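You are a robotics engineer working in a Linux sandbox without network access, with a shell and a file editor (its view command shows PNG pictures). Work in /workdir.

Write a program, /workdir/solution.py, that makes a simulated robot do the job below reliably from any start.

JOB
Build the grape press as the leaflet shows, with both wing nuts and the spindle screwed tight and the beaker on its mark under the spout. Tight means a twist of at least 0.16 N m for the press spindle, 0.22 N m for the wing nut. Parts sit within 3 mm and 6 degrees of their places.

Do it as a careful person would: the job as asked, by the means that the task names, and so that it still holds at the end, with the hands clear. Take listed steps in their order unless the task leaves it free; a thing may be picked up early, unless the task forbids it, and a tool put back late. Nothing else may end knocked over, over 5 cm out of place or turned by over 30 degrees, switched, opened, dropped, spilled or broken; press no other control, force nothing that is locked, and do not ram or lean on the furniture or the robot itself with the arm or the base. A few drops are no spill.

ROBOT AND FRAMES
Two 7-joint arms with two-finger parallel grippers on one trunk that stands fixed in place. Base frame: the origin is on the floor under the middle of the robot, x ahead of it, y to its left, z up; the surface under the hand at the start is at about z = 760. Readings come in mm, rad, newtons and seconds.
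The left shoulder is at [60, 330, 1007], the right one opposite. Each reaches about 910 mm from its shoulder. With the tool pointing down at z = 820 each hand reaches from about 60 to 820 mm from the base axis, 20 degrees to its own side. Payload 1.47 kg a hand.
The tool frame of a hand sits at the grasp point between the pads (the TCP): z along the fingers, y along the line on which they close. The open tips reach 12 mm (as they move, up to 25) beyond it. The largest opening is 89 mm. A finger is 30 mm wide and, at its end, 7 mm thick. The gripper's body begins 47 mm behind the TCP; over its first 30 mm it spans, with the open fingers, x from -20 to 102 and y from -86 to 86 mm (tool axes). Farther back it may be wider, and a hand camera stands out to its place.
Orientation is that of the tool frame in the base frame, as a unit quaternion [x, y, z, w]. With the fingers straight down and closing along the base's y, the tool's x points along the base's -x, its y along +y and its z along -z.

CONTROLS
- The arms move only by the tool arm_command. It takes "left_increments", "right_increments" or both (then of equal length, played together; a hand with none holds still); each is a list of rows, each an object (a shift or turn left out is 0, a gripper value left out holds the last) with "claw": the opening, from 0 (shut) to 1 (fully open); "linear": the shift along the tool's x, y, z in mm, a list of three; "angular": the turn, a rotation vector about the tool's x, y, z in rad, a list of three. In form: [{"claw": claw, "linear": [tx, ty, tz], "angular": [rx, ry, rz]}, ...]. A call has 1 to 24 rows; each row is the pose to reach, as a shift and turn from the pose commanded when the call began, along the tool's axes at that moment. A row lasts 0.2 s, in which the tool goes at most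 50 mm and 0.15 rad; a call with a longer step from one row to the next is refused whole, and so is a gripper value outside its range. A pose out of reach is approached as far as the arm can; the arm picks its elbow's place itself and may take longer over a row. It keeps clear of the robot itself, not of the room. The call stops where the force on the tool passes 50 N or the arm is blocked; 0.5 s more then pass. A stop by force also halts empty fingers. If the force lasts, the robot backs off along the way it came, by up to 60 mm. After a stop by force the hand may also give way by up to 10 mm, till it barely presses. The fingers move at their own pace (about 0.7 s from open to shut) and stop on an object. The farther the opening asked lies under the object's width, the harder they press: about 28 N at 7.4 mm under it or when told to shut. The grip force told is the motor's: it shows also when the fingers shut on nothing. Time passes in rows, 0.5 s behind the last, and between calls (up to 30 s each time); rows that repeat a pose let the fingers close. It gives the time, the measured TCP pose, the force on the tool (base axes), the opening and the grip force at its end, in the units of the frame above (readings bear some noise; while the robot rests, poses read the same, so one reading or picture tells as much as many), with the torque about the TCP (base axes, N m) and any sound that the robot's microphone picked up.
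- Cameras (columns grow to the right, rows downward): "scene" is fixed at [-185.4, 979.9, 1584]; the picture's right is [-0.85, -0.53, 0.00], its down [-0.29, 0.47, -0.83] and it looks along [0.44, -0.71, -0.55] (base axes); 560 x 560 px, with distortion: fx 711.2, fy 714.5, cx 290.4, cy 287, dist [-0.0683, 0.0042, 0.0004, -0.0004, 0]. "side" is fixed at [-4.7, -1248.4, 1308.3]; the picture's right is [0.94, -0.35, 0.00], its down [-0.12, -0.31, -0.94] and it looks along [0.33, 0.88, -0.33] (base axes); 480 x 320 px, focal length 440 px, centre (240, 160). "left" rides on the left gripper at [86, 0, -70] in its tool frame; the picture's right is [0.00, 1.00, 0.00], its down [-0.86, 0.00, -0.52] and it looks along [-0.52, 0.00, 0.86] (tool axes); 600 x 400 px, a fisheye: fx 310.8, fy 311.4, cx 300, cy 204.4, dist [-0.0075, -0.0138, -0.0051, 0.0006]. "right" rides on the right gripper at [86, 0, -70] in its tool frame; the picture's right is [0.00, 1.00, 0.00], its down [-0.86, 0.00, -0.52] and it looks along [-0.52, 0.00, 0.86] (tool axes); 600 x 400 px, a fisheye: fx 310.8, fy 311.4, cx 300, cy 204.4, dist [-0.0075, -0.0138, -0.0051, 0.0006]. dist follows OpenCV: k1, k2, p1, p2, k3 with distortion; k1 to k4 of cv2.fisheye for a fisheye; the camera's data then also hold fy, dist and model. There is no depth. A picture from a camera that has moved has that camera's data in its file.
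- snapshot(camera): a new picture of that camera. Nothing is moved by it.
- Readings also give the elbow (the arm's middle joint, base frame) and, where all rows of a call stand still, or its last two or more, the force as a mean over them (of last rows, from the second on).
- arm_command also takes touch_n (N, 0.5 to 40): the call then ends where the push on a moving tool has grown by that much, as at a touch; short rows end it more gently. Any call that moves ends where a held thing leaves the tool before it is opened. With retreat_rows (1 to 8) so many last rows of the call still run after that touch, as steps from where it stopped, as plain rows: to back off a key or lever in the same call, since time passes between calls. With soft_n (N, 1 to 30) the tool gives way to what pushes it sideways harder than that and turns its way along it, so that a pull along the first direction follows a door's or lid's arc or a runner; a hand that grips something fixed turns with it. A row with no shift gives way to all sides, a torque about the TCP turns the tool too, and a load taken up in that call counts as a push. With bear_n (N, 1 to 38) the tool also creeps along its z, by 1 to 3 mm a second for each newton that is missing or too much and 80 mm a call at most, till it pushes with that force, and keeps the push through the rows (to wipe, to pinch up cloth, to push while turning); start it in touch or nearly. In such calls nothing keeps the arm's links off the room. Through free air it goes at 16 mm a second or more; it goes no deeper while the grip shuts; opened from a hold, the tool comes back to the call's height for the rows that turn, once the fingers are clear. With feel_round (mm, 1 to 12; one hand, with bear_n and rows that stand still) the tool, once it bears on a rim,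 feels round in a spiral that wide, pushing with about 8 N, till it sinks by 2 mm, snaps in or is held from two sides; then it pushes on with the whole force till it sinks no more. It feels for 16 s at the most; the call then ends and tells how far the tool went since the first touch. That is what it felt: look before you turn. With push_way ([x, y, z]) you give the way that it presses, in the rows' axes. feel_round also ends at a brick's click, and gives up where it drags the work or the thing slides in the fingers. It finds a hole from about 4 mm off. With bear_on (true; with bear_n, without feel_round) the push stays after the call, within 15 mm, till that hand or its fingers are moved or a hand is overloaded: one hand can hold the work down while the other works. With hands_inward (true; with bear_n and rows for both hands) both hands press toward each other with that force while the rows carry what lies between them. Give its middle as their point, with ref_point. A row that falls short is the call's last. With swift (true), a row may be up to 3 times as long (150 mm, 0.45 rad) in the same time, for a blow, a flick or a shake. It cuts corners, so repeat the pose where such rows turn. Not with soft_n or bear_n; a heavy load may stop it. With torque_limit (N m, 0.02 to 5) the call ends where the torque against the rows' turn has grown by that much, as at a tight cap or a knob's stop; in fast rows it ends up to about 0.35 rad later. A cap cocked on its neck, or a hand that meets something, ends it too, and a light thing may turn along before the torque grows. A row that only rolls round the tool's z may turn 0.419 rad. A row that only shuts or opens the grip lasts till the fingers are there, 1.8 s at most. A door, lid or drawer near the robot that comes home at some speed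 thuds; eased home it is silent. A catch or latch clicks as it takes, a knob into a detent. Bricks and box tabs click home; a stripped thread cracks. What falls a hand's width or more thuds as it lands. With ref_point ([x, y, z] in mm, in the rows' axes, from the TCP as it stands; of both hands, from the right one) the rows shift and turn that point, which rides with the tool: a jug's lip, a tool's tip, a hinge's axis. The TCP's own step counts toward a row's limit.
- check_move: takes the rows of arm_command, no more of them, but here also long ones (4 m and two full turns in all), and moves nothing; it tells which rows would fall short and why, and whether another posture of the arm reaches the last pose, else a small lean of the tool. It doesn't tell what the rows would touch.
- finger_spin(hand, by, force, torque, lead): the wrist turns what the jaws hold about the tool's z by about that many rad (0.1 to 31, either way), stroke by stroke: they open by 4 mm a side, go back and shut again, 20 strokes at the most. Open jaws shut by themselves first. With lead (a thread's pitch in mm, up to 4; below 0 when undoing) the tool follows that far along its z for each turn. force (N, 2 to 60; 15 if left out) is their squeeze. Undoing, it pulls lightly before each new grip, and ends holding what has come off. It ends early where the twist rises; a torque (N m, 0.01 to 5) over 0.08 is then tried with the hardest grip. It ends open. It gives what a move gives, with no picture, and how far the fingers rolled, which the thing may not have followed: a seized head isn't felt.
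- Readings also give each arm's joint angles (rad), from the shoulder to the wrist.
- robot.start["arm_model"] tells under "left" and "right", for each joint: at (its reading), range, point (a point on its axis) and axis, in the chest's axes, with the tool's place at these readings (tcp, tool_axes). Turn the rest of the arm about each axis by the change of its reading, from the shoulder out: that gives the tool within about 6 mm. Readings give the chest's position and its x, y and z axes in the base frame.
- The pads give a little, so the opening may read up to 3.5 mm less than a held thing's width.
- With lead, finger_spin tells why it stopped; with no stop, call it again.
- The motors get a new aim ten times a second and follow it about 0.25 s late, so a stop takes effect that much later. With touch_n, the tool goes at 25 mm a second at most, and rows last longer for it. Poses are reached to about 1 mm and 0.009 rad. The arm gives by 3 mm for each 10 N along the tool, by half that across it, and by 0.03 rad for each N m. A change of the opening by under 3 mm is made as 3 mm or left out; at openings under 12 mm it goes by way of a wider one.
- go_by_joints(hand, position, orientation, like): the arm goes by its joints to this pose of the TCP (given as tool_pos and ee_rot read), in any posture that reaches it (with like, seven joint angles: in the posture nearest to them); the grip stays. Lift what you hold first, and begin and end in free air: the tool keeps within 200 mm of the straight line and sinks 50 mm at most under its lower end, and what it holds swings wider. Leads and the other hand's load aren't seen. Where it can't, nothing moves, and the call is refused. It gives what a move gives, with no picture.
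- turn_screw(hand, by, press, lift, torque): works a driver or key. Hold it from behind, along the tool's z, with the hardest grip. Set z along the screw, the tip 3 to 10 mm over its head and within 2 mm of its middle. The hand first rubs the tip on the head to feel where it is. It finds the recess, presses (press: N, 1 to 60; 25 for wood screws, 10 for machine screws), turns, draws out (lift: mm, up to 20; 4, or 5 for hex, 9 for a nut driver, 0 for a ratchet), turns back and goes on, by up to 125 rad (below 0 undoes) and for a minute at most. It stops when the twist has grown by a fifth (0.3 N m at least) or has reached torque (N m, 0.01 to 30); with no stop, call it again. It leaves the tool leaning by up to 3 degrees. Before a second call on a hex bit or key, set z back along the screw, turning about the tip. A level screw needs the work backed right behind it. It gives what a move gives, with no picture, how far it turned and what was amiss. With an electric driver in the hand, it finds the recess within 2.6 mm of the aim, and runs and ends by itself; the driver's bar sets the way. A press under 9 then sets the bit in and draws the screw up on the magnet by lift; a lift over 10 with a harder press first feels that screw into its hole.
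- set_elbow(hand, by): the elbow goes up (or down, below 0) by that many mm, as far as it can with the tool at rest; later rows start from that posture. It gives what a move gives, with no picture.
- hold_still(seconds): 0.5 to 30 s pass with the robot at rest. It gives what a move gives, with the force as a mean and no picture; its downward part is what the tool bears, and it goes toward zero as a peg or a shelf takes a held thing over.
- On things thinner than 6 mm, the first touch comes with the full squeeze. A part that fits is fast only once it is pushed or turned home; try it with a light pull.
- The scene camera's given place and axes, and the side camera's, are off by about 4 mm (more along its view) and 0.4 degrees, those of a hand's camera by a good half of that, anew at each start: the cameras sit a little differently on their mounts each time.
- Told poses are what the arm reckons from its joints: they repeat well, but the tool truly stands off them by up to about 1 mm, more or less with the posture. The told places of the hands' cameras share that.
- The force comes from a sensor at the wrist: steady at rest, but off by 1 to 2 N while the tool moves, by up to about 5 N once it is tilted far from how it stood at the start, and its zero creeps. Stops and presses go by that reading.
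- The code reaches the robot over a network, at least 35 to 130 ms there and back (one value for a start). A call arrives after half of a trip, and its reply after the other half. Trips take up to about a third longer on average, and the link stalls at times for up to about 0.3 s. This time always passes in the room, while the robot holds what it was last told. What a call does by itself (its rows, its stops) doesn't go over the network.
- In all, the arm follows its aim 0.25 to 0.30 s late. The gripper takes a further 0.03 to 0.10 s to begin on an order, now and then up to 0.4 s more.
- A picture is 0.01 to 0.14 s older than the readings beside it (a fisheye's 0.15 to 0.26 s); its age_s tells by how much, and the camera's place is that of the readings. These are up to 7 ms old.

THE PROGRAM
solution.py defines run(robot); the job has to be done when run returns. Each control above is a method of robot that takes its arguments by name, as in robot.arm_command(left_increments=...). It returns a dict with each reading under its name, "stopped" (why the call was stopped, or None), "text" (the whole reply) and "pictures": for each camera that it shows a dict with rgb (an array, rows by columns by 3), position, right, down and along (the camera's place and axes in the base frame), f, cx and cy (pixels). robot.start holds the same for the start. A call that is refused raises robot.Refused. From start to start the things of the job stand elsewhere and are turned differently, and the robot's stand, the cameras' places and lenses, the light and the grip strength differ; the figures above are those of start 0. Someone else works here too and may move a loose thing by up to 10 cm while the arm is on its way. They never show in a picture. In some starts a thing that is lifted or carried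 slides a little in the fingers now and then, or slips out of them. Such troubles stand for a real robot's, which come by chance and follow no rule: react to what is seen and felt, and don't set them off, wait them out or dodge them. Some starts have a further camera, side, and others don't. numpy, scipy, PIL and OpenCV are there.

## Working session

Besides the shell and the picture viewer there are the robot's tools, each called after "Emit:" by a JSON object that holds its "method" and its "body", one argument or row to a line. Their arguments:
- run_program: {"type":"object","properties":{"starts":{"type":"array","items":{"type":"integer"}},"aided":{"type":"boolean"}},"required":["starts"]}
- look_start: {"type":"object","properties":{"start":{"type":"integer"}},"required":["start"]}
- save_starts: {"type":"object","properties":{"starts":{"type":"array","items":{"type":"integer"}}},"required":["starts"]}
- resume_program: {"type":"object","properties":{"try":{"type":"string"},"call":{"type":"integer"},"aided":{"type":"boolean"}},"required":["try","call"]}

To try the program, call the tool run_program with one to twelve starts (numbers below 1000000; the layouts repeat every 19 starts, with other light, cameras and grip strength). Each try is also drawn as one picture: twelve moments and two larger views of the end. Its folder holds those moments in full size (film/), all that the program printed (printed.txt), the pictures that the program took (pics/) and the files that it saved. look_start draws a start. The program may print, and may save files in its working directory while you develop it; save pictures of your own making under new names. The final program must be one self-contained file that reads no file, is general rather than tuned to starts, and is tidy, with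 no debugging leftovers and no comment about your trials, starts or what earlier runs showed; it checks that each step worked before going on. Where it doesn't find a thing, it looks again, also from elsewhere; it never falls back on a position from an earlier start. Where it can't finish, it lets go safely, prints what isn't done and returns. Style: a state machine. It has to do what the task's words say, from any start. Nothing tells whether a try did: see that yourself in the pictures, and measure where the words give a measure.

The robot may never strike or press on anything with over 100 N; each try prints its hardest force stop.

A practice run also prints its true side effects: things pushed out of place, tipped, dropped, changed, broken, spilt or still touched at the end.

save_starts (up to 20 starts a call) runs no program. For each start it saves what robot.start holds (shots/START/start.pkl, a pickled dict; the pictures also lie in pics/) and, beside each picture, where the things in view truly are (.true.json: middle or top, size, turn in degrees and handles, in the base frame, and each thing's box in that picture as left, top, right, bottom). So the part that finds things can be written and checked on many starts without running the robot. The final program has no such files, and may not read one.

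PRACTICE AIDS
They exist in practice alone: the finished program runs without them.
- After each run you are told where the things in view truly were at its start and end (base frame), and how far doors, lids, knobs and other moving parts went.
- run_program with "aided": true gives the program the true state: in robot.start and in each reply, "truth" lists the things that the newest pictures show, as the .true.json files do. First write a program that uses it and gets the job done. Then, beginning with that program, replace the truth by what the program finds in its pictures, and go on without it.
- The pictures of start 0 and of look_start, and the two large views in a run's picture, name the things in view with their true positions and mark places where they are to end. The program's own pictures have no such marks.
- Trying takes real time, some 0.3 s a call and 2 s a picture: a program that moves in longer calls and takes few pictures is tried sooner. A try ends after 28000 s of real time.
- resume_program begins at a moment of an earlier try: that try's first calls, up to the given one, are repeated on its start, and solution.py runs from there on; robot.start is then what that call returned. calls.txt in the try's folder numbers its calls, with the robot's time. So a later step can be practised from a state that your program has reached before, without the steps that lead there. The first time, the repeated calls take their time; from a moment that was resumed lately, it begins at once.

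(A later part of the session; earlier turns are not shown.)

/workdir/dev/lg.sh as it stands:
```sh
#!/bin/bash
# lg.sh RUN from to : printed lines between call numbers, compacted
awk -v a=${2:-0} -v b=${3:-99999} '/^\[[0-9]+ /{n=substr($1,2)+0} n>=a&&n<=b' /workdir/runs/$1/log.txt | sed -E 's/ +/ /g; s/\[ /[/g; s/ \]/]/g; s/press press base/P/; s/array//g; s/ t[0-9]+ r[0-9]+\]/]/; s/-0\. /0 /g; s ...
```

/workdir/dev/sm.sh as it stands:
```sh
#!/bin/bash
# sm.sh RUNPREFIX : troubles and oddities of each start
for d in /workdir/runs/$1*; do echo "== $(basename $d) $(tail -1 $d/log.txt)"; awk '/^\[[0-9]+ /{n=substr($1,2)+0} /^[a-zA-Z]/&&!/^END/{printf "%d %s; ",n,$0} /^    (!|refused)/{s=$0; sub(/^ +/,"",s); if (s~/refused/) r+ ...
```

Emit:
{"method": "run_program", "body": {
  "starts": [19,20,21,22,23,24,25,26,27,28,29,30],
  "aided": true
}}

```text
start 19: the program ran to its end; ended at 1328 s after 815 calls; force stops 0; side effects: none; picture: runs/021_start19/film.png
truly, at the start (base frame, mm): grape press base middle [384.0, -22.0, 862.0], turned -97.0 degrees; oak stave middle [278.0, 374.0, 808.0], turned -90.0 degrees; oak stave middle [278.0, 322.0, 808.0], turned -90.0 degrees; oak stave middle [278.0, 270.0, 808.0], turned -90.0 degrees; oak stave middle [278.0, 218.0, 808.0], turned -90.0 degrees; oak stave middle [278.0, 166.0, 808.0], turned -90.0 degrees; oak stave middle [333.0, 374.0, 808.0], turned -90.0 degrees; oak stave middle [333.0, 322.0, 808.0], turned -90.0 degrees; oak stave middle [333.0, 270.0, 808.0], turned -90.0 degrees; oak stave middle [333.0, 218.0, 808.0], turned -90.0 degrees; oak stave middle [333.0, 166.0, 808.0], turned -90.0 degrees; pressing plunger middle [493.0, 340.0, 808.0], turned -90.0 degrees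; press yoke middle [393.0, 270.0, 779.0], turned -90.0 degrees; lower hoop middle [325.0, -272.0, 778.0], turned -90.0 degrees; top ring middle [481.0, -272.0, 779.0], turned -90.0 degrees; juice beaker middle [488.0, -411.0, 790.0], turned -90.0 degrees
truly, at the end (base frame, mm): grape press base middle [385.0, -22.0, 862.0], turned -97.0 degrees; oak stave middle [359.0, -18.0, 856.0], turned -97.0 degrees; oak stave middle [374.0, 12.0, 856.0], turned -133.0 degrees; oak stave middle [404.0, 30.0, 856.0], turned 11.0 degrees; oak stave middle [439.0, 24.0, 856.0], turned -25.0 degrees; oak stave middle [463.0, 1.0, 856.0], turned -62.0 degrees; oak stave middle [366.0, -52.0, 856.0], turned 119.0 degrees; oak stave middle [390.0, -76.0, 856.0], turned 155.0 degrees; oak stave middle [424.0, -80.0, 856.0], turned 11.0 degrees; oak stave middle [454.0, -64.0, 856.0], turned 47.0 degrees; oak stave middle [470.0, -33.0, 856.0], turned -97.0 degrees; pressing plunger middle [415.0, -26.0, 872.0], turned -94.0 degrees; press yoke middle [415.0, -26.0, 941.0], turned -98.0 degrees; lower hoop middle [415.0, -26.0, 842.0], turned 173.0 degrees; top ring middle [416.0, -26.0, 887.0], turned 173.0 degrees; juice beaker middle [298.0, -10.0, 790.0], turned 142.0 degrees
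4 troubles; 815:The grape press is built. | 815:END calls 815 t1328 real 1399 cpu 79 left 0

start 20: the program ran to its end; ended at 696 s after 415 calls; force stops 0; side effects: none; picture: runs/021_start20/film.png
truly, at the start (base frame, mm): grape press base middle [466.0, -128.0, 862.0], turned -87.0 degrees; oak stave middle [330.0, 260.0, 808.0], turned -89.0 degrees; oak stave middle [331.0, 208.0, 808.0], turned -89.0 degrees; oak stave middle [332.0, 156.0, 808.0], turned -89.0 degrees; oak stave middle [333.0, 104.0, 808.0], turned -89.0 degrees; oak stave middle [334.0, 52.0, 808.0], turned -89.0 degrees; oak stave middle [385.0, 261.0, 808.0], turned -89.0 degrees; oak stave middle [386.0, 209.0, 808.0], turned -89.0 degrees; oak stave middle [387.0, 157.0, 808.0], turned -89.0 degrees; oak stave middle [388.0, 105.0, 808.0], turned -89.0 degrees; oak stave middle [389.0, 53.0, 808.0], turned -89.0 degrees; pressing plunger middle [567.0, 266.0, 808.0], turned 101.0 degrees; press yoke middle [447.0, 158.0, 779.0], turned -89.0 degrees; lower hoop middle [375.0, -372.0, 778.0], turned -90.0 degrees; top ring middle [531.0, -372.0, 779.0], turned -90.0 degrees; juice beaker middle [516.0, -524.0, 790.0], turned 158.0 degrees
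truly, at the end (base frame, mm): grape press base middle [466.0, -128.0, 862.0], turned -87.0 degrees; oak stave middle [330.0, 260.0, 808.0], turned -89.0 degrees; oak stave middle [449.0, -95.0, 856.0], turned -123.0 degrees; oak stave middle [476.0, -74.0, 856.0], turned 21.0 degrees; oak stave middle [510.0, -72.0, 856.0], turned -15.0 degrees; oak stave middle [540.0, -91.0, 856.0], turned -51.0 degrees; oak stave middle [453.0, -162.0, 856.0], turned 129.0 degrees; oak stave middle [482.0, -180.0, 856.0], turned 165.0 degrees; oak stave middle [516.0, -178.0, 856.0], turned 21.0 degrees; oak stave middle [543.0, -156.0, 856.0], turned 57.0 degrees; oak stave middle [552.0, -123.0, 856.0], turned -87.0 degrees; pressing plunger middle [567.0, 266.0, 808.0], turned 101.0 degrees; press yoke middle [447.0, 158.0, 779.0], turned -89.0 degrees; lower hoop middle [375.0, -372.0, 778.0], turned -90.0 degrees; top ring middle [531.0, -372.0, 779.0], turned -90.0 degrees; juice beaker middle [516.0, -524.0, 790.0], turned 158.0 degrees
0 troubles; 415:Not done: | 415:END calls 415 t696 real 676 cpu 117 left 9

start 21: the program ran to its end; ended at 1440 s after 882 calls; force stops 0; side effects: none; picture: runs/021_start21/film.png
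truly, at the start (base frame, mm): grape press base middle [416.0, -73.0, 862.0], turned -94.0 degrees; oak stave middle [278.0, 324.0, 808.0], turned -90.0 degrees; oak stave middle [278.0, 272.0, 808.0], turned -90.0 degrees; oak stave middle [278.0, 220.0, 808.0], turned -90.0 degrees; oak stave middle [278.0, 168.0, 808.0], turned -90.0 degrees; oak stave middle [278.0, 116.0, 808.0], turned -90.0 degrees; oak stave middle [333.0, 324.0, 808.0], turned -90.0 degrees; oak stave middle [333.0, 272.0, 808.0], turned -90.0 degrees; oak stave middle [333.0, 220.0, 808.0], turned -90.0 degrees; oak stave middle [333.0, 168.0, 808.0], turned -90.0 degrees; oak stave middle [333.0, 116.0, 808.0], turned -90.0 degrees; pressing plunger middle [489.0, 304.0, 808.0], turned 8.0 degrees; press yoke middle [393.0, 220.0, 779.0], turned -90.0 degrees; lower hoop middle [288.0, -306.0, 778.0], turned 162.0 degrees; top ring middle [481.0, -322.0, 779.0], turned -90.0 degrees; juice beaker middle [481.0, -504.0, 786.0], turned -122.0 degrees
truly, at the end (base frame, mm): grape press base middle [416.0, -73.0, 862.0], turned -94.0 degrees; oak stave middle [391.0, -71.0, 856.0], turned 86.0 degrees; oak stave middle [404.0, -40.0, 856.0], turned -130.0 degrees; oak stave middle [433.0, -21.0, 856.0], turned -166.0 degrees; oak stave middle [468.0, -24.0, 856.0], turned -22.0 degrees; oak stave middle [494.0, -46.0, 856.0], turned -58.0 degrees; oak stave middle [400.0, -105.0, 856.0], turned 122.0 degrees; oak stave middle [426.0, -127.0, 856.0], turned 158.0 degrees; oak stave middle [460.0, -129.0, 856.0], turned 14.0 degrees; oak stave middle [489.0, -111.0, 856.0], turned 50.0 degrees; oak stave middle [503.0, -79.0, 856.0], turned -94.0 degrees; pressing plunger middle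 [447.0, -76.0, 872.0], turned 11.0 degrees; press yoke middle [447.0, -75.0, 941.0], turned -94.0 degrees; lower hoop middle [448.0, -75.0, 842.0], turned -4.0 degrees; top ring middle [447.0, -73.0, 887.0], turned 177.0 degrees; juice beaker middle [330.0, -67.0, 790.0], turned -47.0 degrees
5 troubles; 882:The grape press is built. | 882:END calls 882 t1440 real 1409 cpu 94 left 0

start 22: the program ran to its end; ended at 1254 s after 764 calls; force stops 0; side effects: none; picture: runs/021_start22/film.png
truly, at the start (base frame, mm): grape press base middle [400.0, -132.0, 862.0], turned -91.0 degrees; oak stave middle [286.0, 276.0, 808.0], turned -92.0 degrees; oak stave middle [284.0, 224.0, 808.0], turned -92.0 degrees; oak stave middle [282.0, 172.0, 808.0], turned -92.0 degrees; oak stave middle [280.0, 120.0, 808.0], turned -92.0 degrees; oak stave middle [278.0, 68.0, 808.0], turned -92.0 degrees; oak stave middle [341.0, 273.0, 808.0], turned -92.0 degrees; oak stave middle [339.0, 221.0, 808.0], turned -92.0 degrees; oak stave middle [337.0, 170.0, 808.0], turned -92.0 degrees; oak stave middle [335.0, 118.0, 808.0], turned -92.0 degrees; oak stave middle [333.0, 66.0, 808.0], turned -92.0 degrees; pressing plunger middle [497.0, 248.0, 808.0], turned 169.0 degrees; press yoke middle [397.0, 167.0, 779.0], turned -92.0 degrees; lower hoop middle [287.0, -363.0, 778.0], turned 10.0 degrees; top ring middle [481.0, -377.0, 779.0], turned -91.0 degrees; juice beaker middle [477.0, -559.0, 785.0], turned 13.0 degrees
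truly, at the end (base frame, mm): grape press base middle [400.0, -131.0, 862.0], turned -91.0 degrees; oak stave middle [374.0, -131.0, 856.0], turned 89.0 degrees; oak stave middle [386.0, -99.0, 856.0], turned -127.0 degrees; oak stave middle [414.0, -78.0, 856.0], turned -163.0 degrees; oak stave middle [449.0, -79.0, 856.0], turned 161.0 degrees; oak stave middle [475.0, -99.0, 856.0], turned -55.0 degrees; oak stave middle [385.0, -164.0, 856.0], turned 125.0 degrees; oak stave middle [412.0, -185.0, 856.0], turned 161.0 degrees; oak stave middle [447.0, -185.0, 856.0], turned 17.0 degrees; oak stave middle [475.0, -166.0, 856.0], turned 53.0 degrees; oak stave middle [486.0, -133.0, 856.0], turned -91.0 degrees; pressing plunger middle [430.0, -132.0, 872.0], turned 156.0 degrees; press yoke middle [431.0, -132.0, 941.0], turned 89.0 degrees; lower hoop middle [432.0, -131.0, 842.0], turned 179.0 degrees; top ring middle [431.0, -131.0, 887.0], turned 179.0 degrees; juice beaker middle [313.0, -131.0, 790.0], turned 85.0 degrees
1 troubles; 764:The grape press is built. | 764:END calls 764 t1254 real 1301 cpu 58 left 0

start 23: the program ran to its end; ended at 1221 s after 772 calls; force stops 0; side effects: none; picture: runs/021_start23/film.png
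truly, at the start (base frame, mm): grape press base middle [473.0, -170.0, 862.0], turned -90.0 degrees; oak stave middle [325.0, 219.0, 808.0], turned -90.0 degrees; oak stave middle [326.0, 167.0, 808.0], turned -90.0 degrees; oak stave middle [326.0, 115.0, 808.0], turned -90.0 degrees; oak stave middle [326.0, 63.0, 808.0], turned -90.0 degrees; oak stave middle [327.0, 11.0, 808.0], turned -90.0 degrees; oak stave middle [380.0, 219.0, 808.0], turned -90.0 degrees; oak stave middle [381.0, 167.0, 808.0], turned -90.0 degrees; oak stave middle [381.0, 115.0, 808.0], turned -90.0 degrees; oak stave middle [381.0, 63.0, 808.0], turned -90.0 degrees; oak stave middle [382.0, 11.0, 808.0], turned -90.0 degrees; pressing plunger middle [548.0, 149.0, 808.0], turned -25.0 degrees; press yoke middle [441.0, 116.0, 779.0], turned -90.0 degrees; lower hoop middle [323.0, -421.0, 778.0], turned -91.0 degrees; top ring middle [535.0, -394.0, 779.0], turned -166.0 degrees; juice beaker middle [539.0, -608.0, 784.0], turned -173.0 degrees
truly, at the end (base frame, mm): grape press base middle [473.0, -171.0, 862.0], turned -90.0 degrees; oak stave middle [448.0, -171.0, 856.0], turned 90.0 degrees; oak stave middle [459.0, -138.0, 856.0], turned -126.0 degrees; oak stave middle [486.0, -118.0, 856.0], turned 18.0 degrees; oak stave middle [521.0, -117.0, 856.0], turned -18.0 degrees; oak stave middle [549.0, -138.0, 856.0], turned -54.0 degrees; oak stave middle [458.0, -204.0, 856.0], turned 126.0 degrees; oak stave middle [486.0, -224.0, 856.0], turned 162.0 degrees; oak stave middle [521.0, -224.0, 856.0], turned 18.0 degrees; oak stave middle [548.0, -204.0, 856.0], turned 54.0 degrees; oak stave middle [559.0, -170.0, 856.0], turned -90.0 degrees; pressing plunger middle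 [503.0, -171.0, 872.0], turned -17.0 degrees; press yoke middle [504.0, -171.0, 941.0], turned -90.0 degrees; lower hoop middle [503.0, -171.0, 842.0], turned 180.0 degrees; top ring middle [504.0, -172.0, 887.0], turned 179.0 degrees; juice beaker middle [383.0, -169.0, 790.0], turned -126.0 degrees
0 troubles; 772:The grape press is built. | 772:END calls 772 t1221 real 1257 cpu 57 left 0

start 24: the program ran to its end; ended at 1305 s after 792 calls; force stops 0; side effects: none; picture: runs/021_start24/film.png
truly, at the start (base frame, mm): grape press base middle [489.0, -132.0, 862.0], turned -92.0 degrees; oak stave middle [382.0, 288.0, 808.0], turned -93.0 degrees; oak stave middle [380.0, 237.0, 808.0], turned -93.0 degrees; oak stave middle [377.0, 185.0, 808.0], turned -93.0 degrees; oak stave middle [375.0, 133.0, 808.0], turned -93.0 degrees; oak stave middle [372.0, 81.0, 808.0], turned -93.0 degrees; oak stave middle [437.0, 286.0, 808.0], turned -93.0 degrees; oak stave middle [435.0, 234.0, 808.0], turned -93.0 degrees; oak stave middle [432.0, 182.0, 808.0], turned -93.0 degrees; oak stave middle [429.0, 130.0, 808.0], turned -93.0 degrees; oak stave middle [427.0, 78.0, 808.0], turned -93.0 degrees; pressing plunger middle [593.0, 257.0, 808.0], turned 98.0 degrees; press yoke middle [492.0, 179.0, 779.0], turned -93.0 degrees; lower hoop middle [426.0, -381.0, 778.0], turned -89.0 degrees; top ring middle [582.0, -378.0, 779.0], turned -89.0 degrees; juice beaker middle [551.0, -563.0, 785.0], turned -28.0 degrees
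truly, at the end (base frame, mm): grape press base middle [490.0, -132.0, 862.0], turned -92.0 degrees; oak stave middle [464.0, -131.0, 856.0], turned 88.0 degrees; oak stave middle [476.0, -98.0, 856.0], turned -128.0 degrees; oak stave middle [505.0, -79.0, 856.0], turned 16.0 degrees; oak stave middle [539.0, -80.0, 856.0], turned -20.0 degrees; oak stave middle [566.0, -101.0, 856.0], turned -56.0 degrees; oak stave middle [473.0, -164.0, 856.0], turned 124.0 degrees; oak stave middle [501.0, -185.0, 856.0], turned 160.0 degrees; oak stave middle [535.0, -186.0, 856.0], turned 16.0 degrees; oak stave middle [564.0, -167.0, 856.0], turned 52.0 degrees; oak stave middle [576.0, -134.0, 856.0], turned -92.0 degrees; pressing plunger middle [520.0, -133.0, 872.0], turned 99.0 degrees; press yoke middle [520.0, -133.0, 941.0], turned 88.0 degrees; lower hoop middle [521.0, -132.0, 842.0], turned -2.0 degrees; top ring middle [521.0, -134.0, 887.0], turned 177.0 degrees; juice beaker middle [402.0, -128.0, 790.0], turned 39.0 degrees
4 troubles; 792:The grape press is built. | 792:END calls 792 t1305 real 1342 cpu 87 left 0

start 25: the program ran to its end; ended at 1067 s after 615 calls; force stops 0; side effects: none; picture: runs/021_start25/film.png
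truly, at the start (base frame, mm): grape press base middle [485.0, -52.0, 862.0], turned -91.0 degrees; oak stave middle [378.0, 324.0, 808.0], turned -90.0 degrees; oak stave middle [378.0, 272.0, 808.0], turned -90.0 degrees; oak stave middle [378.0, 220.0, 808.0], turned -90.0 degrees; oak stave middle [378.0, 168.0, 808.0], turned -90.0 degrees; oak stave middle [378.0, 116.0, 808.0], turned -90.0 degrees; oak stave middle [433.0, 324.0, 808.0], turned -90.0 degrees; oak stave middle [433.0, 272.0, 808.0], turned -90.0 degrees; oak stave middle [433.0, 220.0, 808.0], turned -90.0 degrees; oak stave middle [433.0, 168.0, 808.0], turned -90.0 degrees; oak stave middle [433.0, 116.0, 808.0], turned -90.0 degrees; pressing plunger middle [622.0, 332.0, 808.0], turned 174.0 degrees; press yoke middle [493.0, 220.0, 779.0], turned -90.0 degrees; lower hoop middle [425.0, -322.0, 778.0], turned -90.0 degrees; top ring middle [581.0, -322.0, 779.0], turned -90.0 degrees; juice beaker middle [588.0, -461.0, 790.0], turned -90.0 degrees
truly, at the end (base frame, mm): grape press base middle [485.0, -52.0, 862.0], turned -91.0 degrees; oak stave middle [460.0, -52.0, 856.0], turned -91.0 degrees; oak stave middle [471.0, -19.0, 856.0], turned -127.0 degrees; oak stave middle [498.0, 1.0, 856.0], turned 16.0 degrees; oak stave middle [533.0, 1.0, 856.0], turned -19.0 degrees; oak stave middle [560.0, -20.0, 856.0], turned -55.0 degrees; oak stave middle [470.0, -84.0, 856.0], turned 125.0 degrees; oak stave middle [497.0, -105.0, 856.0], turned 161.0 degrees; oak stave middle [532.0, -106.0, 856.0], turned 17.0 degrees; oak stave middle [560.0, -85.0, 856.0], turned 53.0 degrees; oak stave middle [571.0, -53.0, 856.0], turned -92.0 degrees; pressing plunger middle [515.0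, -52.0, 872.0], turned 177.0 degrees; press yoke middle [516.0, -52.0, 941.0], turned -91.0 degrees; lower hoop middle [516.0, -52.0, 842.0], turned -180.0 degrees; top ring middle [518.0, -51.0, 888.0], turned 180.0 degrees; juice beaker middle [588.0, -461.0, 790.0], turned -90.0 degrees
4 troubles; 615:Not done: | 615:END calls 615 t1067 real 971 cpu 150 left 4

start 26: the program ran to its end; ended at 1391 s after 844 calls; force stops 0; side effects: none; picture: runs/021_start26/film.png
truly, at the start (base frame, mm): grape press base middle [450.0, -28.0, 862.0], turned -87.0 degrees; oak stave middle [328.0, 374.0, 808.0], turned -90.0 degrees; oak stave middle [328.0, 322.0, 808.0], turned -90.0 degrees; oak stave middle [328.0, 270.0, 808.0], turned -90.0 degrees; oak stave middle [328.0, 218.0, 808.0], turned -90.0 degrees; oak stave middle [328.0, 166.0, 808.0], turned -90.0 degrees; oak stave middle [383.0, 374.0, 808.0], turned -90.0 degrees; oak stave middle [383.0, 322.0, 808.0], turned -90.0 degrees; oak stave middle [383.0, 270.0, 808.0], turned -90.0 degrees; oak stave middle [383.0, 218.0, 808.0], turned -90.0 degrees; oak stave middle [383.0, 166.0, 808.0], turned -90.0 degrees; pressing plunger middle [543.0, 340.0, 808.0], turned -90.0 degrees; press yoke middle [443.0, 270.0, 779.0], turned -90.0 degrees; lower hoop middle [375.0, -272.0, 778.0], turned -90.0 degrees; top ring middle [531.0, -272.0, 779.0], turned -90.0 degrees; juice beaker middle [537.0, -428.0, 790.0], turned 22.0 degrees
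truly, at the end (base frame, mm): grape press base middle [450.0, -29.0, 862.0], turned -87.0 degrees; oak stave middle [425.0, -30.0, 856.0], turned -87.0 degrees; oak stave middle [433.0, 3.0, 856.0], turned -123.0 degrees; oak stave middle [461.0, 25.0, 856.0], turned 21.0 degrees; oak stave middle [494.0, 27.0, 856.0], turned -15.0 degrees; oak stave middle [524.0, 9.0, 856.0], turned -50.0 degrees; oak stave middle [437.0, -62.0, 856.0], turned -51.0 degrees; oak stave middle [466.0, -81.0, 856.0], turned 165.0 degrees; oak stave middle [501.0, -79.0, 856.0], turned 21.0 degrees; oak stave middle [528.0, -57.0, 856.0], turned 57.0 degrees; oak stave middle [536.0, -23.0, 856.0], turned -87.0 degrees; pressing plunger middle [481.0, -27.0, 872.0], turned -81.0 degrees; press yoke middle [481.0, -27.0, 941.0], turned -87.0 degrees; lower hoop middle [481.0, -27.0, 842.0], turned -176.0 degrees; top ring middle [482.0, -28.0, 887.0], turned -178.0 degrees; juice beaker middle [362.0, -34.0, 790.0], turned -99.0 degrees
7 troubles; 844:The grape press is built. | 844:END calls 844 t1391 real 1426 cpu 96 left 0

start 27: the program ran to its end; ended at 1310 s after 802 calls; force stops 0; side effects: none; picture: runs/021_start27/film.png
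truly, at the start (base frame, mm): grape press base middle [513.0, -178.0, 862.0], turned -94.0 degrees; oak stave middle [378.0, 224.0, 808.0], turned -90.0 degrees; oak stave middle [378.0, 172.0, 808.0], turned -90.0 degrees; oak stave middle [378.0, 120.0, 808.0], turned -90.0 degrees; oak stave middle [378.0, 68.0, 808.0], turned -90.0 degrees; oak stave middle [378.0, 16.0, 808.0], turned -90.0 degrees; oak stave middle [433.0, 224.0, 808.0], turned -90.0 degrees; oak stave middle [433.0, 172.0, 808.0], turned -90.0 degrees; oak stave middle [433.0, 120.0, 808.0], turned -90.0 degrees; oak stave middle [433.0, 68.0, 808.0], turned -90.0 degrees; oak stave middle [433.0, 16.0, 808.0], turned -90.0 degrees; pressing plunger middle [593.0, 190.0, 808.0], turned -90.0 degrees; press yoke middle [493.0, 120.0, 779.0], turned -90.0 degrees; lower hoop middle [425.0, -422.0, 778.0], turned -90.0 degrees; top ring middle [581.0, -422.0, 779.0], turned -90.0 degrees; juice beaker middle [588.0, -561.0, 790.0], turned -90.0 degrees
truly, at the end (base frame, mm): grape press base middle [513.0, -178.0, 862.0], turned -94.0 degrees; oak stave middle [486.0, -176.0, 856.0], turned 86.0 degrees; oak stave middle [500.0, -144.0, 856.0], turned -130.0 degrees; oak stave middle [529.0, -126.0, 856.0], turned 14.0 degrees; oak stave middle [564.0, -129.0, 856.0], turned -22.0 degrees; oak stave middle [590.0, -151.0, 856.0], turned -59.0 degrees; oak stave middle [495.0, -210.0, 856.0], turned 122.0 degrees; oak stave middle [522.0, -232.0, 856.0], turned 158.0 degrees; oak stave middle [556.0, -234.0, 856.0], turned 14.0 degrees; oak stave middle [585.0, -217.0, 856.0], turned 50.0 degrees; oak stave middle [598.0, -185.0, 856.0], turned -95.0 degrees; pressing plunger middle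 [543.0, -181.0, 872.0], turned -6.0 degrees; press yoke middle [543.0, -181.0, 941.0], turned -94.0 degrees; lower hoop middle [543.0, -181.0, 842.0], turned -4.0 degrees; top ring middle [543.0, -179.0, 887.0], turned 177.0 degrees; juice beaker middle [425.0, -172.0, 790.0], turned 105.0 degrees
3 troubles; 802:The grape press is built. | 802:END calls 802 t1310 real 1385 cpu 100 left 0

start 28: the program ran to its end; ended at 697 s after 407 calls; force stops 0; side effects: none; picture: runs/021_start28/film.png
truly, at the start (base frame, mm): grape press base middle [423.0, -70.0, 862.0], turned -90.0 degrees; oak stave middle [273.0, 326.0, 808.0], turned -90.0 degrees; oak stave middle [273.0, 274.0, 808.0], turned -90.0 degrees; oak stave middle [273.0, 222.0, 808.0], turned -90.0 degrees; oak stave middle [273.0, 170.0, 808.0], turned -90.0 degrees; oak stave middle [273.0, 118.0, 808.0], turned -90.0 degrees; oak stave middle [328.0, 326.0, 808.0], turned -90.0 degrees; oak stave middle [328.0, 274.0, 808.0], turned -90.0 degrees; oak stave middle [328.0, 222.0, 808.0], turned -90.0 degrees; oak stave middle [328.0, 170.0, 808.0], turned -90.0 degrees; oak stave middle [328.0, 118.0, 808.0], turned -90.0 degrees; pressing plunger middle [513.0, 277.0, 808.0], turned 102.0 degrees; press yoke middle [388.0, 222.0, 779.0], turned -90.0 degrees; lower hoop middle [276.0, -329.0, 778.0], turned 70.0 degrees; top ring middle [486.0, -337.0, 779.0], turned -89.0 degrees; juice beaker middle [476.0, -493.0, 790.0], turned -177.0 degrees
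truly, at the end (base frame, mm): grape press base middle [423.0, -70.0, 862.0], turned -90.0 degrees; oak stave middle [408.0, -103.0, 856.0], turned 126.0 degrees; oak stave middle [435.0, -123.0, 856.0], turned 162.0 degrees; oak stave middle [471.0, -123.0, 856.0], turned -162.0 degrees; oak stave middle [273.0, 170.0, 808.0], turned -90.0 degrees; oak stave middle [499.0, -37.0, 856.0], turned -54.0 degrees; oak stave middle [408.0, -37.0, 856.0], turned -126.0 degrees; oak stave middle [435.0, -17.0, 856.0], turned 18.0 degrees; oak stave middle [470.0, -17.0, 856.0], turned -18.0 degrees; oak stave middle [499.0, -103.0, 856.0], turned 54.0 degrees; oak stave middle [509.0, -70.0, 856.0], turned -90.0 degrees; pressing plunger middle [513.0, 277.0, 808.0], turned 102.0 degrees; press yoke middle [388.0, 222.0, 779.0], turned -90.0 degrees; lower hoop middle [276.0, -329.0, 778.0], turned 70.0 degrees; top ring middle [486.0, -337.0, 779.0], turned -89.0 degrees; juice beaker middle [476.0, -493.0, 790.0], turned -177.0 degrees
0 troubles; 407:Not done: | 407:END calls 407 t697 real 718 cpu 119 left 9

start 29: the program ran to its end; ended at 1418 s after 815 calls; force stops 0; side effects: none; picture: runs/021_start29/film.png
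truly, at the start (base frame, mm): grape press base middle [446.0, -164.0, 862.0], turned -89.0 degrees; oak stave middle [327.0, 223.0, 808.0], turned -90.0 degrees; oak stave middle [327.0, 171.0, 808.0], turned -90.0 degrees; oak stave middle [328.0, 119.0, 808.0], turned -90.0 degrees; oak stave middle [328.0, 67.0, 808.0], turned -90.0 degrees; oak stave middle [328.0, 15.0, 808.0], turned -90.0 degrees; oak stave middle [382.0, 223.0, 808.0], turned -90.0 degrees; oak stave middle [382.0, 171.0, 808.0], turned -90.0 degrees; oak stave middle [383.0, 119.0, 808.0], turned -90.0 degrees; oak stave middle [383.0, 67.0, 808.0], turned -90.0 degrees; oak stave middle [383.0, 15.0, 808.0], turned -90.0 degrees; pressing plunger middle [557.0, 172.0, 808.0], turned 147.0 degrees; press yoke middle [443.0, 119.0, 779.0], turned -90.0 degrees; lower hoop middle [374.0, -425.0, 778.0], turned -89.0 degrees; top ring middle [530.0, -421.0, 779.0], turned -89.0 degrees; juice beaker middle [476.0, -549.0, 790.0], turned -3.0 degrees
truly, at the end (base frame, mm): grape press base middle [446.0, -164.0, 862.0], turned -89.0 degrees; oak stave middle [420.0, -165.0, 856.0], turned 91.0 degrees; oak stave middle [430.0, -132.0, 856.0], turned -125.0 degrees; oak stave middle [457.0, -111.0, 856.0], turned 19.0 degrees; oak stave middle [493.0, -110.0, 856.0], turned -17.0 degrees; oak stave middle [520.0, -130.0, 856.0], turned -54.0 degrees; oak stave middle [432.0, -197.0, 856.0], turned 127.0 degrees; oak stave middle [460.0, -217.0, 856.0], turned 163.0 degrees; oak stave middle [493.0, -217.0, 856.0], turned 19.0 degrees; oak stave middle [522.0, -196.0, 856.0], turned 55.0 degrees; oak stave middle [532.0, -163.0, 856.0], turned -90.0 degrees; pressing plunger middle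 [476.0, -164.0, 872.0], turned 150.0 degrees; press yoke middle [475.0, -164.0, 941.0], turned -89.0 degrees; lower hoop middle [476.0, -163.0, 842.0], turned -179.0 degrees; top ring middle [477.0, -164.0, 887.0], turned -180.0 degrees; juice beaker middle [358.0, -165.0, 790.0], turned -130.0 degrees
4 troubles; 815:The grape press is built. | 815:END calls 815 t1418 real 1402 cpu 98 left 0

start 30: the program ran to its end; ended at 1252 s after 766 calls; force stops 0; side effects: none; picture: runs/021_start30/film.png
truly, at the start (base frame, mm): grape press base middle [523.0, -120.0, 862.0], turned -90.0 degrees; oak stave middle [378.0, 274.0, 808.0], turned -90.0 degrees; oak stave middle [378.0, 222.0, 808.0], turned -90.0 degrees; oak stave middle [378.0, 170.0, 808.0], turned -90.0 degrees; oak stave middle [378.0, 118.0, 808.0], turned -90.0 degrees; oak stave middle [378.0, 66.0, 808.0], turned -90.0 degrees; oak stave middle [433.0, 274.0, 808.0], turned -90.0 degrees; oak stave middle [433.0, 222.0, 808.0], turned -90.0 degrees; oak stave middle [433.0, 170.0, 808.0], turned -90.0 degrees; oak stave middle [433.0, 118.0, 808.0], turned -90.0 degrees; oak stave middle [433.0, 66.0, 808.0], turned -90.0 degrees; pressing plunger middle [593.0, 240.0, 808.0], turned -90.0 degrees; press yoke middle [473.0, 126.0, 779.0], turned -94.0 degrees; lower hoop middle [386.0, -361.0, 778.0], turned -12.0 degrees; top ring middle [579.0, -395.0, 779.0], turned -93.0 degrees; juice beaker middle [614.0, -565.0, 783.0], turned -69.0 degrees
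truly, at the end (base frame, mm): grape press base middle [523.0, -120.0, 862.0], turned -90.0 degrees; oak stave middle [498.0, -120.0, 856.0], turned 90.0 degrees; oak stave middle [508.0, -87.0, 856.0], turned -126.0 degrees; oak stave middle [536.0, -67.0, 856.0], turned 18.0 degrees; oak stave middle [571.0, -67.0, 856.0], turned -18.0 degrees; oak stave middle [599.0, -87.0, 856.0], turned -54.0 degrees; oak stave middle [508.0, -152.0, 856.0], turned 126.0 degrees; oak stave middle [536.0, -173.0, 856.0], turned 162.0 degrees; oak stave middle [571.0, -173.0, 856.0], turned 18.0 degrees; oak stave middle [598.0, -153.0, 856.0], turned 54.0 degrees; oak stave middle [609.0, -120.0, 856.0], turned -90.0 degrees; pressing plunger middle [553.0, -120.0, 872.0], turned -93.0 degrees; press yoke middle [553.0, -120.0, 941.0], turned 90.0 degrees; lower hoop middle [554.0, -121.0, 842.0], turned 0.0 degrees; top ring middle [554.0, -121.0, 887.0], turned -1.0 degrees; juice beaker middle [435.0, -119.0, 790.0], turned -15.0 degrees
1 troubles; 766:The grape press is built. | 766:END calls 766 t1252 real 1273 cpu 54 left 0
```

```bash
cd /workdir && dev/sm.sh 021
```

```text
== 021_start19 END calls 815 t1328 real 1399 cpu 79 left 0
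359 plunger, approach: it is not where it was; 428 wing nut, grasp: it has left the fingers; 574 wing nut, approach: it is not where it was; 692 spindle, approach: it is not where it was; 812 The grape press is built.;  refused:0
== 021_start20 END calls 415 t696 real 676 cpu 117 left 9
414 Not done: stave, lower hoop, top ring, plunger, yoke, wing nut, wing nut, spindle, beaker;  refused:0
== 021_start21 END calls 882 t1440 real 1409 cpu 94 left 0
{! 302 ['left hand out of reach, approached as far as the arm can: row } 291 lower hoop, approach: the left arm was stopped on its way; {! 322 ['stopped in row 1 (left hand): the held thing left the tool; th} 321 lower hoop, transport: the left arm was stopped on its way; 381 top ring, check: it does not sit right; {! 496 ['heard: thud', 'stopped (right hand): the held thing left the t} 493 wing nut, transport: the right arm was stopped on its way; 652 wing nut, align: it has left the fingers; 878 The grape press is built.;  refused:7
== 021_start22 END calls 764 t1254 real 1301 cpu 58 left 0
636 spindle, approach: it is not where it was; 760 The grape press is built.;  refused:5
== 021_start23 END calls 772 t1221 real 1257 cpu 57 left 0
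768 The grape press is built.;  refused:4
== 021_start24 END calls 792 t1305 real 1342 cpu 87 left 0
{! 350 ['stopped in row 5 (left hand): the held thing left the tool; th} 349 plunger, transport: the left arm was stopped on its way; 414 wing nut, grasp: the fingers did not take it; 654 spindle, approach: it is not where it was; 752 beaker, approach: it is not where it was; 789 The grape press is built.;  refused:1
== 021_start25 END calls 615 t1067 real 971 cpu 150 left 4
251 stave, approach: it is not where it was; 270 stave, approach: it is not where it was; 336 lower hoop, grasp: the fingers met something; 387 top ring, grasp: the fingers met something; 614 Not done: wing nut, wing nut, spindle, beaker;  refused:0
== 021_start26 END calls 844 t1391 real 1426 cpu 96 left 0
319 top ring, approach: it is not where it was; 409 wing nut, grasp: the fingers did not take it; 431 wing nut, grasp: the fingers did not take it; 452 wing nut, grasp: the fingers did not take it; 482 wing nut, grasp: the fingers did not take it; 597 wing nut, approach: it is not where it was; 616 wing nut, grasp: the fingers did not take it; 841 The grape press is built.;  refused:1
== 021_start27 END calls 802 t1310 real 1385 cpu 100 left 0
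496 wing nut, grasp: the fingers did not take it; 517 wing nut, grasp: the fingers did not take it; 539 wing nut, grasp: the fingers did not take it; 799 The grape press is built.;  refused:0
== 021_start28 END calls 407 t697 real 718 cpu 119 left 9
406 Not done: stave, lower hoop, top ring, plunger, yoke, wing nut, wing nut, spindle, beaker;  refused:0
== 021_start29 END calls 815 t1418 real 1402 cpu 98 left 0
395 wing nut, grasp: the fingers did not take it; 520 wing nut, seat: it has left the fingers; 543 wing nut, grasp: the fingers met something; 687 spindle, approach: it is not where it was; 811 The grape press is built.;  refused:1
== 021_start30 END calls 766 t1252 real 1273 cpu 54 left 0
642 spindle, approach: it is not where it was; 763 The grape press is built.;  refused:0
```

```bash
cd /workdir && for s in 19 21 22 23 24 26 27 29 30; do echo -n "$s: "; sed -n '/=== 17/,$p' runs/021_start$s/log.txt | grep -v '^\[\|shut\|load\|END\|built' | tail -8 | sed -E 's/ +/ /g; s/\[ /[/g; s/ \]/]/g; s/press press base/P/; s/-0\. /0 /g; s/ 0\. / 0 /g' | tr '\n' '|'; echo; done; grep -o '"[^"]*": *[^,]*' shots/0/pics/*scene*.true.json | head -20; dev/lg.sh 021_start20 0 70 | cut -c1-1500
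```

```text
19:  rec beaker v[104] m0.73 e125 d[-1.4 1.4 -0.3 0 0 0.]| feel free [-0.2 -0.2 0.2] F[0.1 0.1 -0.2]| hand beaker v105 m0.54 d[-0.3 0.1 -0.4 -0.1 -0.4 0.]| P v[105] m0.73 e556 d[0.3 0.1 0.6 0 0. 0.2]| feel touch [0.8 0.3 3.] F[0.1 0.2 -0.3]| P v[106] m0.73 e555 d[-0.1 0 0.4 0 0. -0.]| rec beaker v[106] m0.84 e145 d[-1.1 0.8 0.3 -0.2 -0.1 -0.3]| off [-0.7 1.1 0.4 -0.2 0.2 0.]|
21:  refused 863 go_by_joints it found no way there; nothing moved| refused 864 go_by_joints it found no way there; nothing moved| hand beaker v112 m0.84 d[0.4 0 -0.2 0 0.7 0.]| P v[112] m0.64 e472 d[0 -0.3 0.5 0 0 -0.]| feel touch [0.5 -0.3 2.3] F[-0.1 -0.5 1.8]| P v[113] m0.68 e440 d[0.5 -0.4 0 0 0 0.]| rec beaker v[113] m0.82 e114 d[0.4 -0.1 0.4 0.1 0 0.]| off [0.9 -0.1 0.3 0 -0.1 -0.]|
22:  refused 745 go_by_joints it found no way there; nothing moved| refused 746 go_by_joints it found no way there; nothing moved| hand beaker v90 m0.57 d[-0.3 -0.1 -0.7 -0.1 -0.1 0.]| P v[90] m0.68 e422 d[0.8 0.2 0.9 0 0. -0.1]| feel touch [-0.3 -0.4 3.] F[0.5 0.4 -0.6]| P v[91] m0.60 e335 d[0.1 -0.1 0.3 0 0 -0.1]| rec beaker v[91] m0.73 e116 d[-1.3 0 0.5 0.3 0.8 -1.5]| off [-1.6 -0.6 0.6 0.1 0.5 -0.]|
23:  refused 751 go_by_joints it found no way there; nothing moved| refused 754 go_by_joints it found no way there; nothing moved| hand beaker v88 m0.64 d[-1.1 0.2 -0.5 0.3 0.1 -0.2]| P v[88] m0.77 e654 d[0.2 -0.2 0.6 0 0 0.]| feel touch [0.5 0.2 2.9] F[0.5 0 -0.1]| P v[89] m0.73 e628 d[0.2 0 0.2 0 0. 0.]| rec beaker v[89] m0.67 e96 d[-0.7 -0.5 -1. -1.4 0.4 -0.1]| off [-0.4 -0.1 -0.8 -1.2 0.5 0.]|
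24:  rec beaker v[98] m0.64 e89 d[0.2 -0.4 0 0 0. 0.]| feel free [0.1 0.6 -0.4] F[0.2 1.5 0.2]| hand beaker v99 m0.55 d[-0.3 0.1 0.1 0 -0.5 0.]| P v[99] m0.70 e518 d[0.4 0.1 0.5 0 0. 0.2]| feel touch [-0.1 0.6 3.] F[0.3 1.3 0.5]| P v[100] m0.73 e652 d[-0.1 -0.2 0.2 0 0 -0.]| rec beaker v[100] m0.83 e143 d[-0.7 0.4 0.4 -0.3 0.1 -0.3]| off [-0.7 1.3 0.8 -0.2 0 0.]|
26:  rec beaker v[108] m0.77 e137 d[-0.7 0.1 -0.3 0 0 0.]| feel free [-0.4 0.3 -0.3] F[0.3 0.4 0.9]| hand beaker v109 m0.60 d[-0.2 0.1 -0.7 -0.3 -0.4 0.1]| P v[109] m0.74 e445 d[0.3 0.1 0.5 0 0 -0.]| feel touch [-0.2 0.1 2.4] F[0.7 -0.4 0.9]| P v[110] m0.75 e512 d[0.3 0.3 0.3 0 0 -0.]| rec beaker v[110] m0.84 e147 d[-0.9 0 0.6 0.3 0 0.3]| off [-1.3 -0.1 0.3 0.2 -0.1 -0.]|
27:  rec beaker v[100] m0.66 e96 d[0.1 2.8 -0.1 0 0 -0.]| feel free [0.1 -0.4 0.4] F[-1.3 1.4 -0.6]| hand beaker v101 m0.55 d[-0.3 0.1 -0.7 -0.1 0 0.]| P v[101] m0.72 e534 d[0.4 0.3 0.6 0 0. 0.]| feel touch [-0.1 -0.4 2.7] F[0.8 -1.6 -0.2]| P v[102] m0.72 e539 d[0 0.4 0.3 0 0 0.]| rec beaker v[102] m0.84 e147 d[-1.2 0.9 0.7 0.5 0.6 -2.4]| off [-1.5 0.4 0.6 0.4 0.8 -0.]|
29:  feel free [0.7 -0.6 -0.3] F[0.7 -1.2 -2.2]| refused 797 go_by_joints it found no way there; nothing moved| hand beaker v103 m0.61 d[0.2 0.1 -0.5 -0.3 1.6 0.2]| P v[103] m0.73 e572 d[0. -0.4 0.7 0 0 -0.]| feel touch [0 0.9 3.4] F[0.7 1. -1.3]| P v[104] m0.66 e509 d[0.2 0.1 0.1 0 0. 0.]| rec beaker v[104] m0.69 e101 d[-0.6 0 -0.3 -0.2 0.2 1.4]| off [-0.9 0.7 0.4 -0.5 0.1 0.]|
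30:  rec beaker v[91] m0.64 e89 d[-0.3 -0.5 -0.1 0 0. 0.]| feel free [-0.4 0 -0.7] F[0.2 -0.4 0.]| hand beaker v92 m0.51 d[-0.4 0 0.1 0.1 -0.7 -0.]| P v[92] m0.69 e493 d[0. 0.7 0.6 0 0. 0.2]| feel touch [-0.4 0.7 3.4] F[0.3 0.2 0.6]| P v[93] m0.70 e580 d[0. 0.3 0.4 0 0. 0.1]| rec beaker v[93] m0.81 e139 d[-0.1 0.1 -0.2 -0.7 -0.6 -0.5]| off [-0.8 1.1 0.3 -0.5 -0.4 0.]|
"time_s": 0.0
"things": [{"name": "grape press base"
"centre": [384.0
"size": [236.0
"yaw": -97.0
"tilt": 0
"foot_top_z": [760.0
"box": [227
"name": "oak stave"
"centre": [278.0
"size": [28.0
"yaw": -90.0
"tilt": 0
"foot_top_z": [770.0
"box": [230
"name": "oak stave"
"centre": [278.0
"size": [28.0
"yaw": -90.0
"tilt": 0

[0] find_press  | search press base v[0, 1] {'count': 3} 1.0s [(([494.9, -125.7, 833.8]), ([-0., -0., 1.]), 3)] | search leaflet v[0, 1] {'count': 3} 0.2s [(([725.2, -119.8, 891.]), ([-0., -0., 1.]), 0)] | P v[2, 3, 4, 5] m0.85 e5630 d[1.4 -0.2 0 0 0 -0.] | mount [1.1 0.7 -2.5 -0.1 -0.3 0.] [496.3 -125.9 -0.3 2.9 0.]
[21] survey_mat  | search mat tray v[6, 7] {'count': 3} 0.3s [(([452.7, -409.5, 769.8]), ([0., 0., 1.]), 0)] | search top ring v[6, 7] {} 0.5s [(([531.1, -372. , 779.7]), ([0., 0., 1.]), 90)] | search lower hoop v[6, 7] {} 0.6s [(([375. , -371.9, 777.8]), ([0., -0., 1.]), 90)] | search beaker v[6, 7] {} 0.8s [(([516. , -524. , 789.8]), ([-0., 0., 1.]), 7)] | search wing nut v[6, 7, 8, 9, 10, 11] {'count': 8} 9.6s [(([348.1, -495. , 780.]), ([-0.41, 0.91, -0.08]), -154), (([351.6, -556.3, 768.7]), ([-0.9 , -0.44, 0.01]), 116)]
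[39] survey_rack  | P v[12, 13, 14, 15] m0.87 e5841 d[1. 1.1 0 0 0 0.3] | mount [-2.9 -0.1 -1.8 -0.1 0 0.] [497.3 -124.8 -0.3 3.2 0.1] | search rack tray v[16, 17] {'count': 3} 0.6s [(([457.3, 159.3, 769.9]), ([0., -0., 1.]), 1)] | search yoke v[16, 17] {} 1.6s [(([447.4, 159.1, 778.8]), ([0., 0., 1.]), 1)] | search plunger v[16, 17] {} 0.3s [(([567.5, 267.6, 814.8]), ([-0., -0., 1.]), 1)] | search spindle v[16, 17, 18, 19] {'count': 4} 2.5s [(([543.5, 60.9, 795.5]), ([-0.94, -0.33, -0.01]), -71)]
[65] next_step === 0 stave
[65] plan  | right w9 c0.09/0.09 0>0 final [389. 54. 808.]
[65] approach  | rec stave v[20] m0.80 e79 d[-0.3 -0.4 0 0 0 -0.]
```

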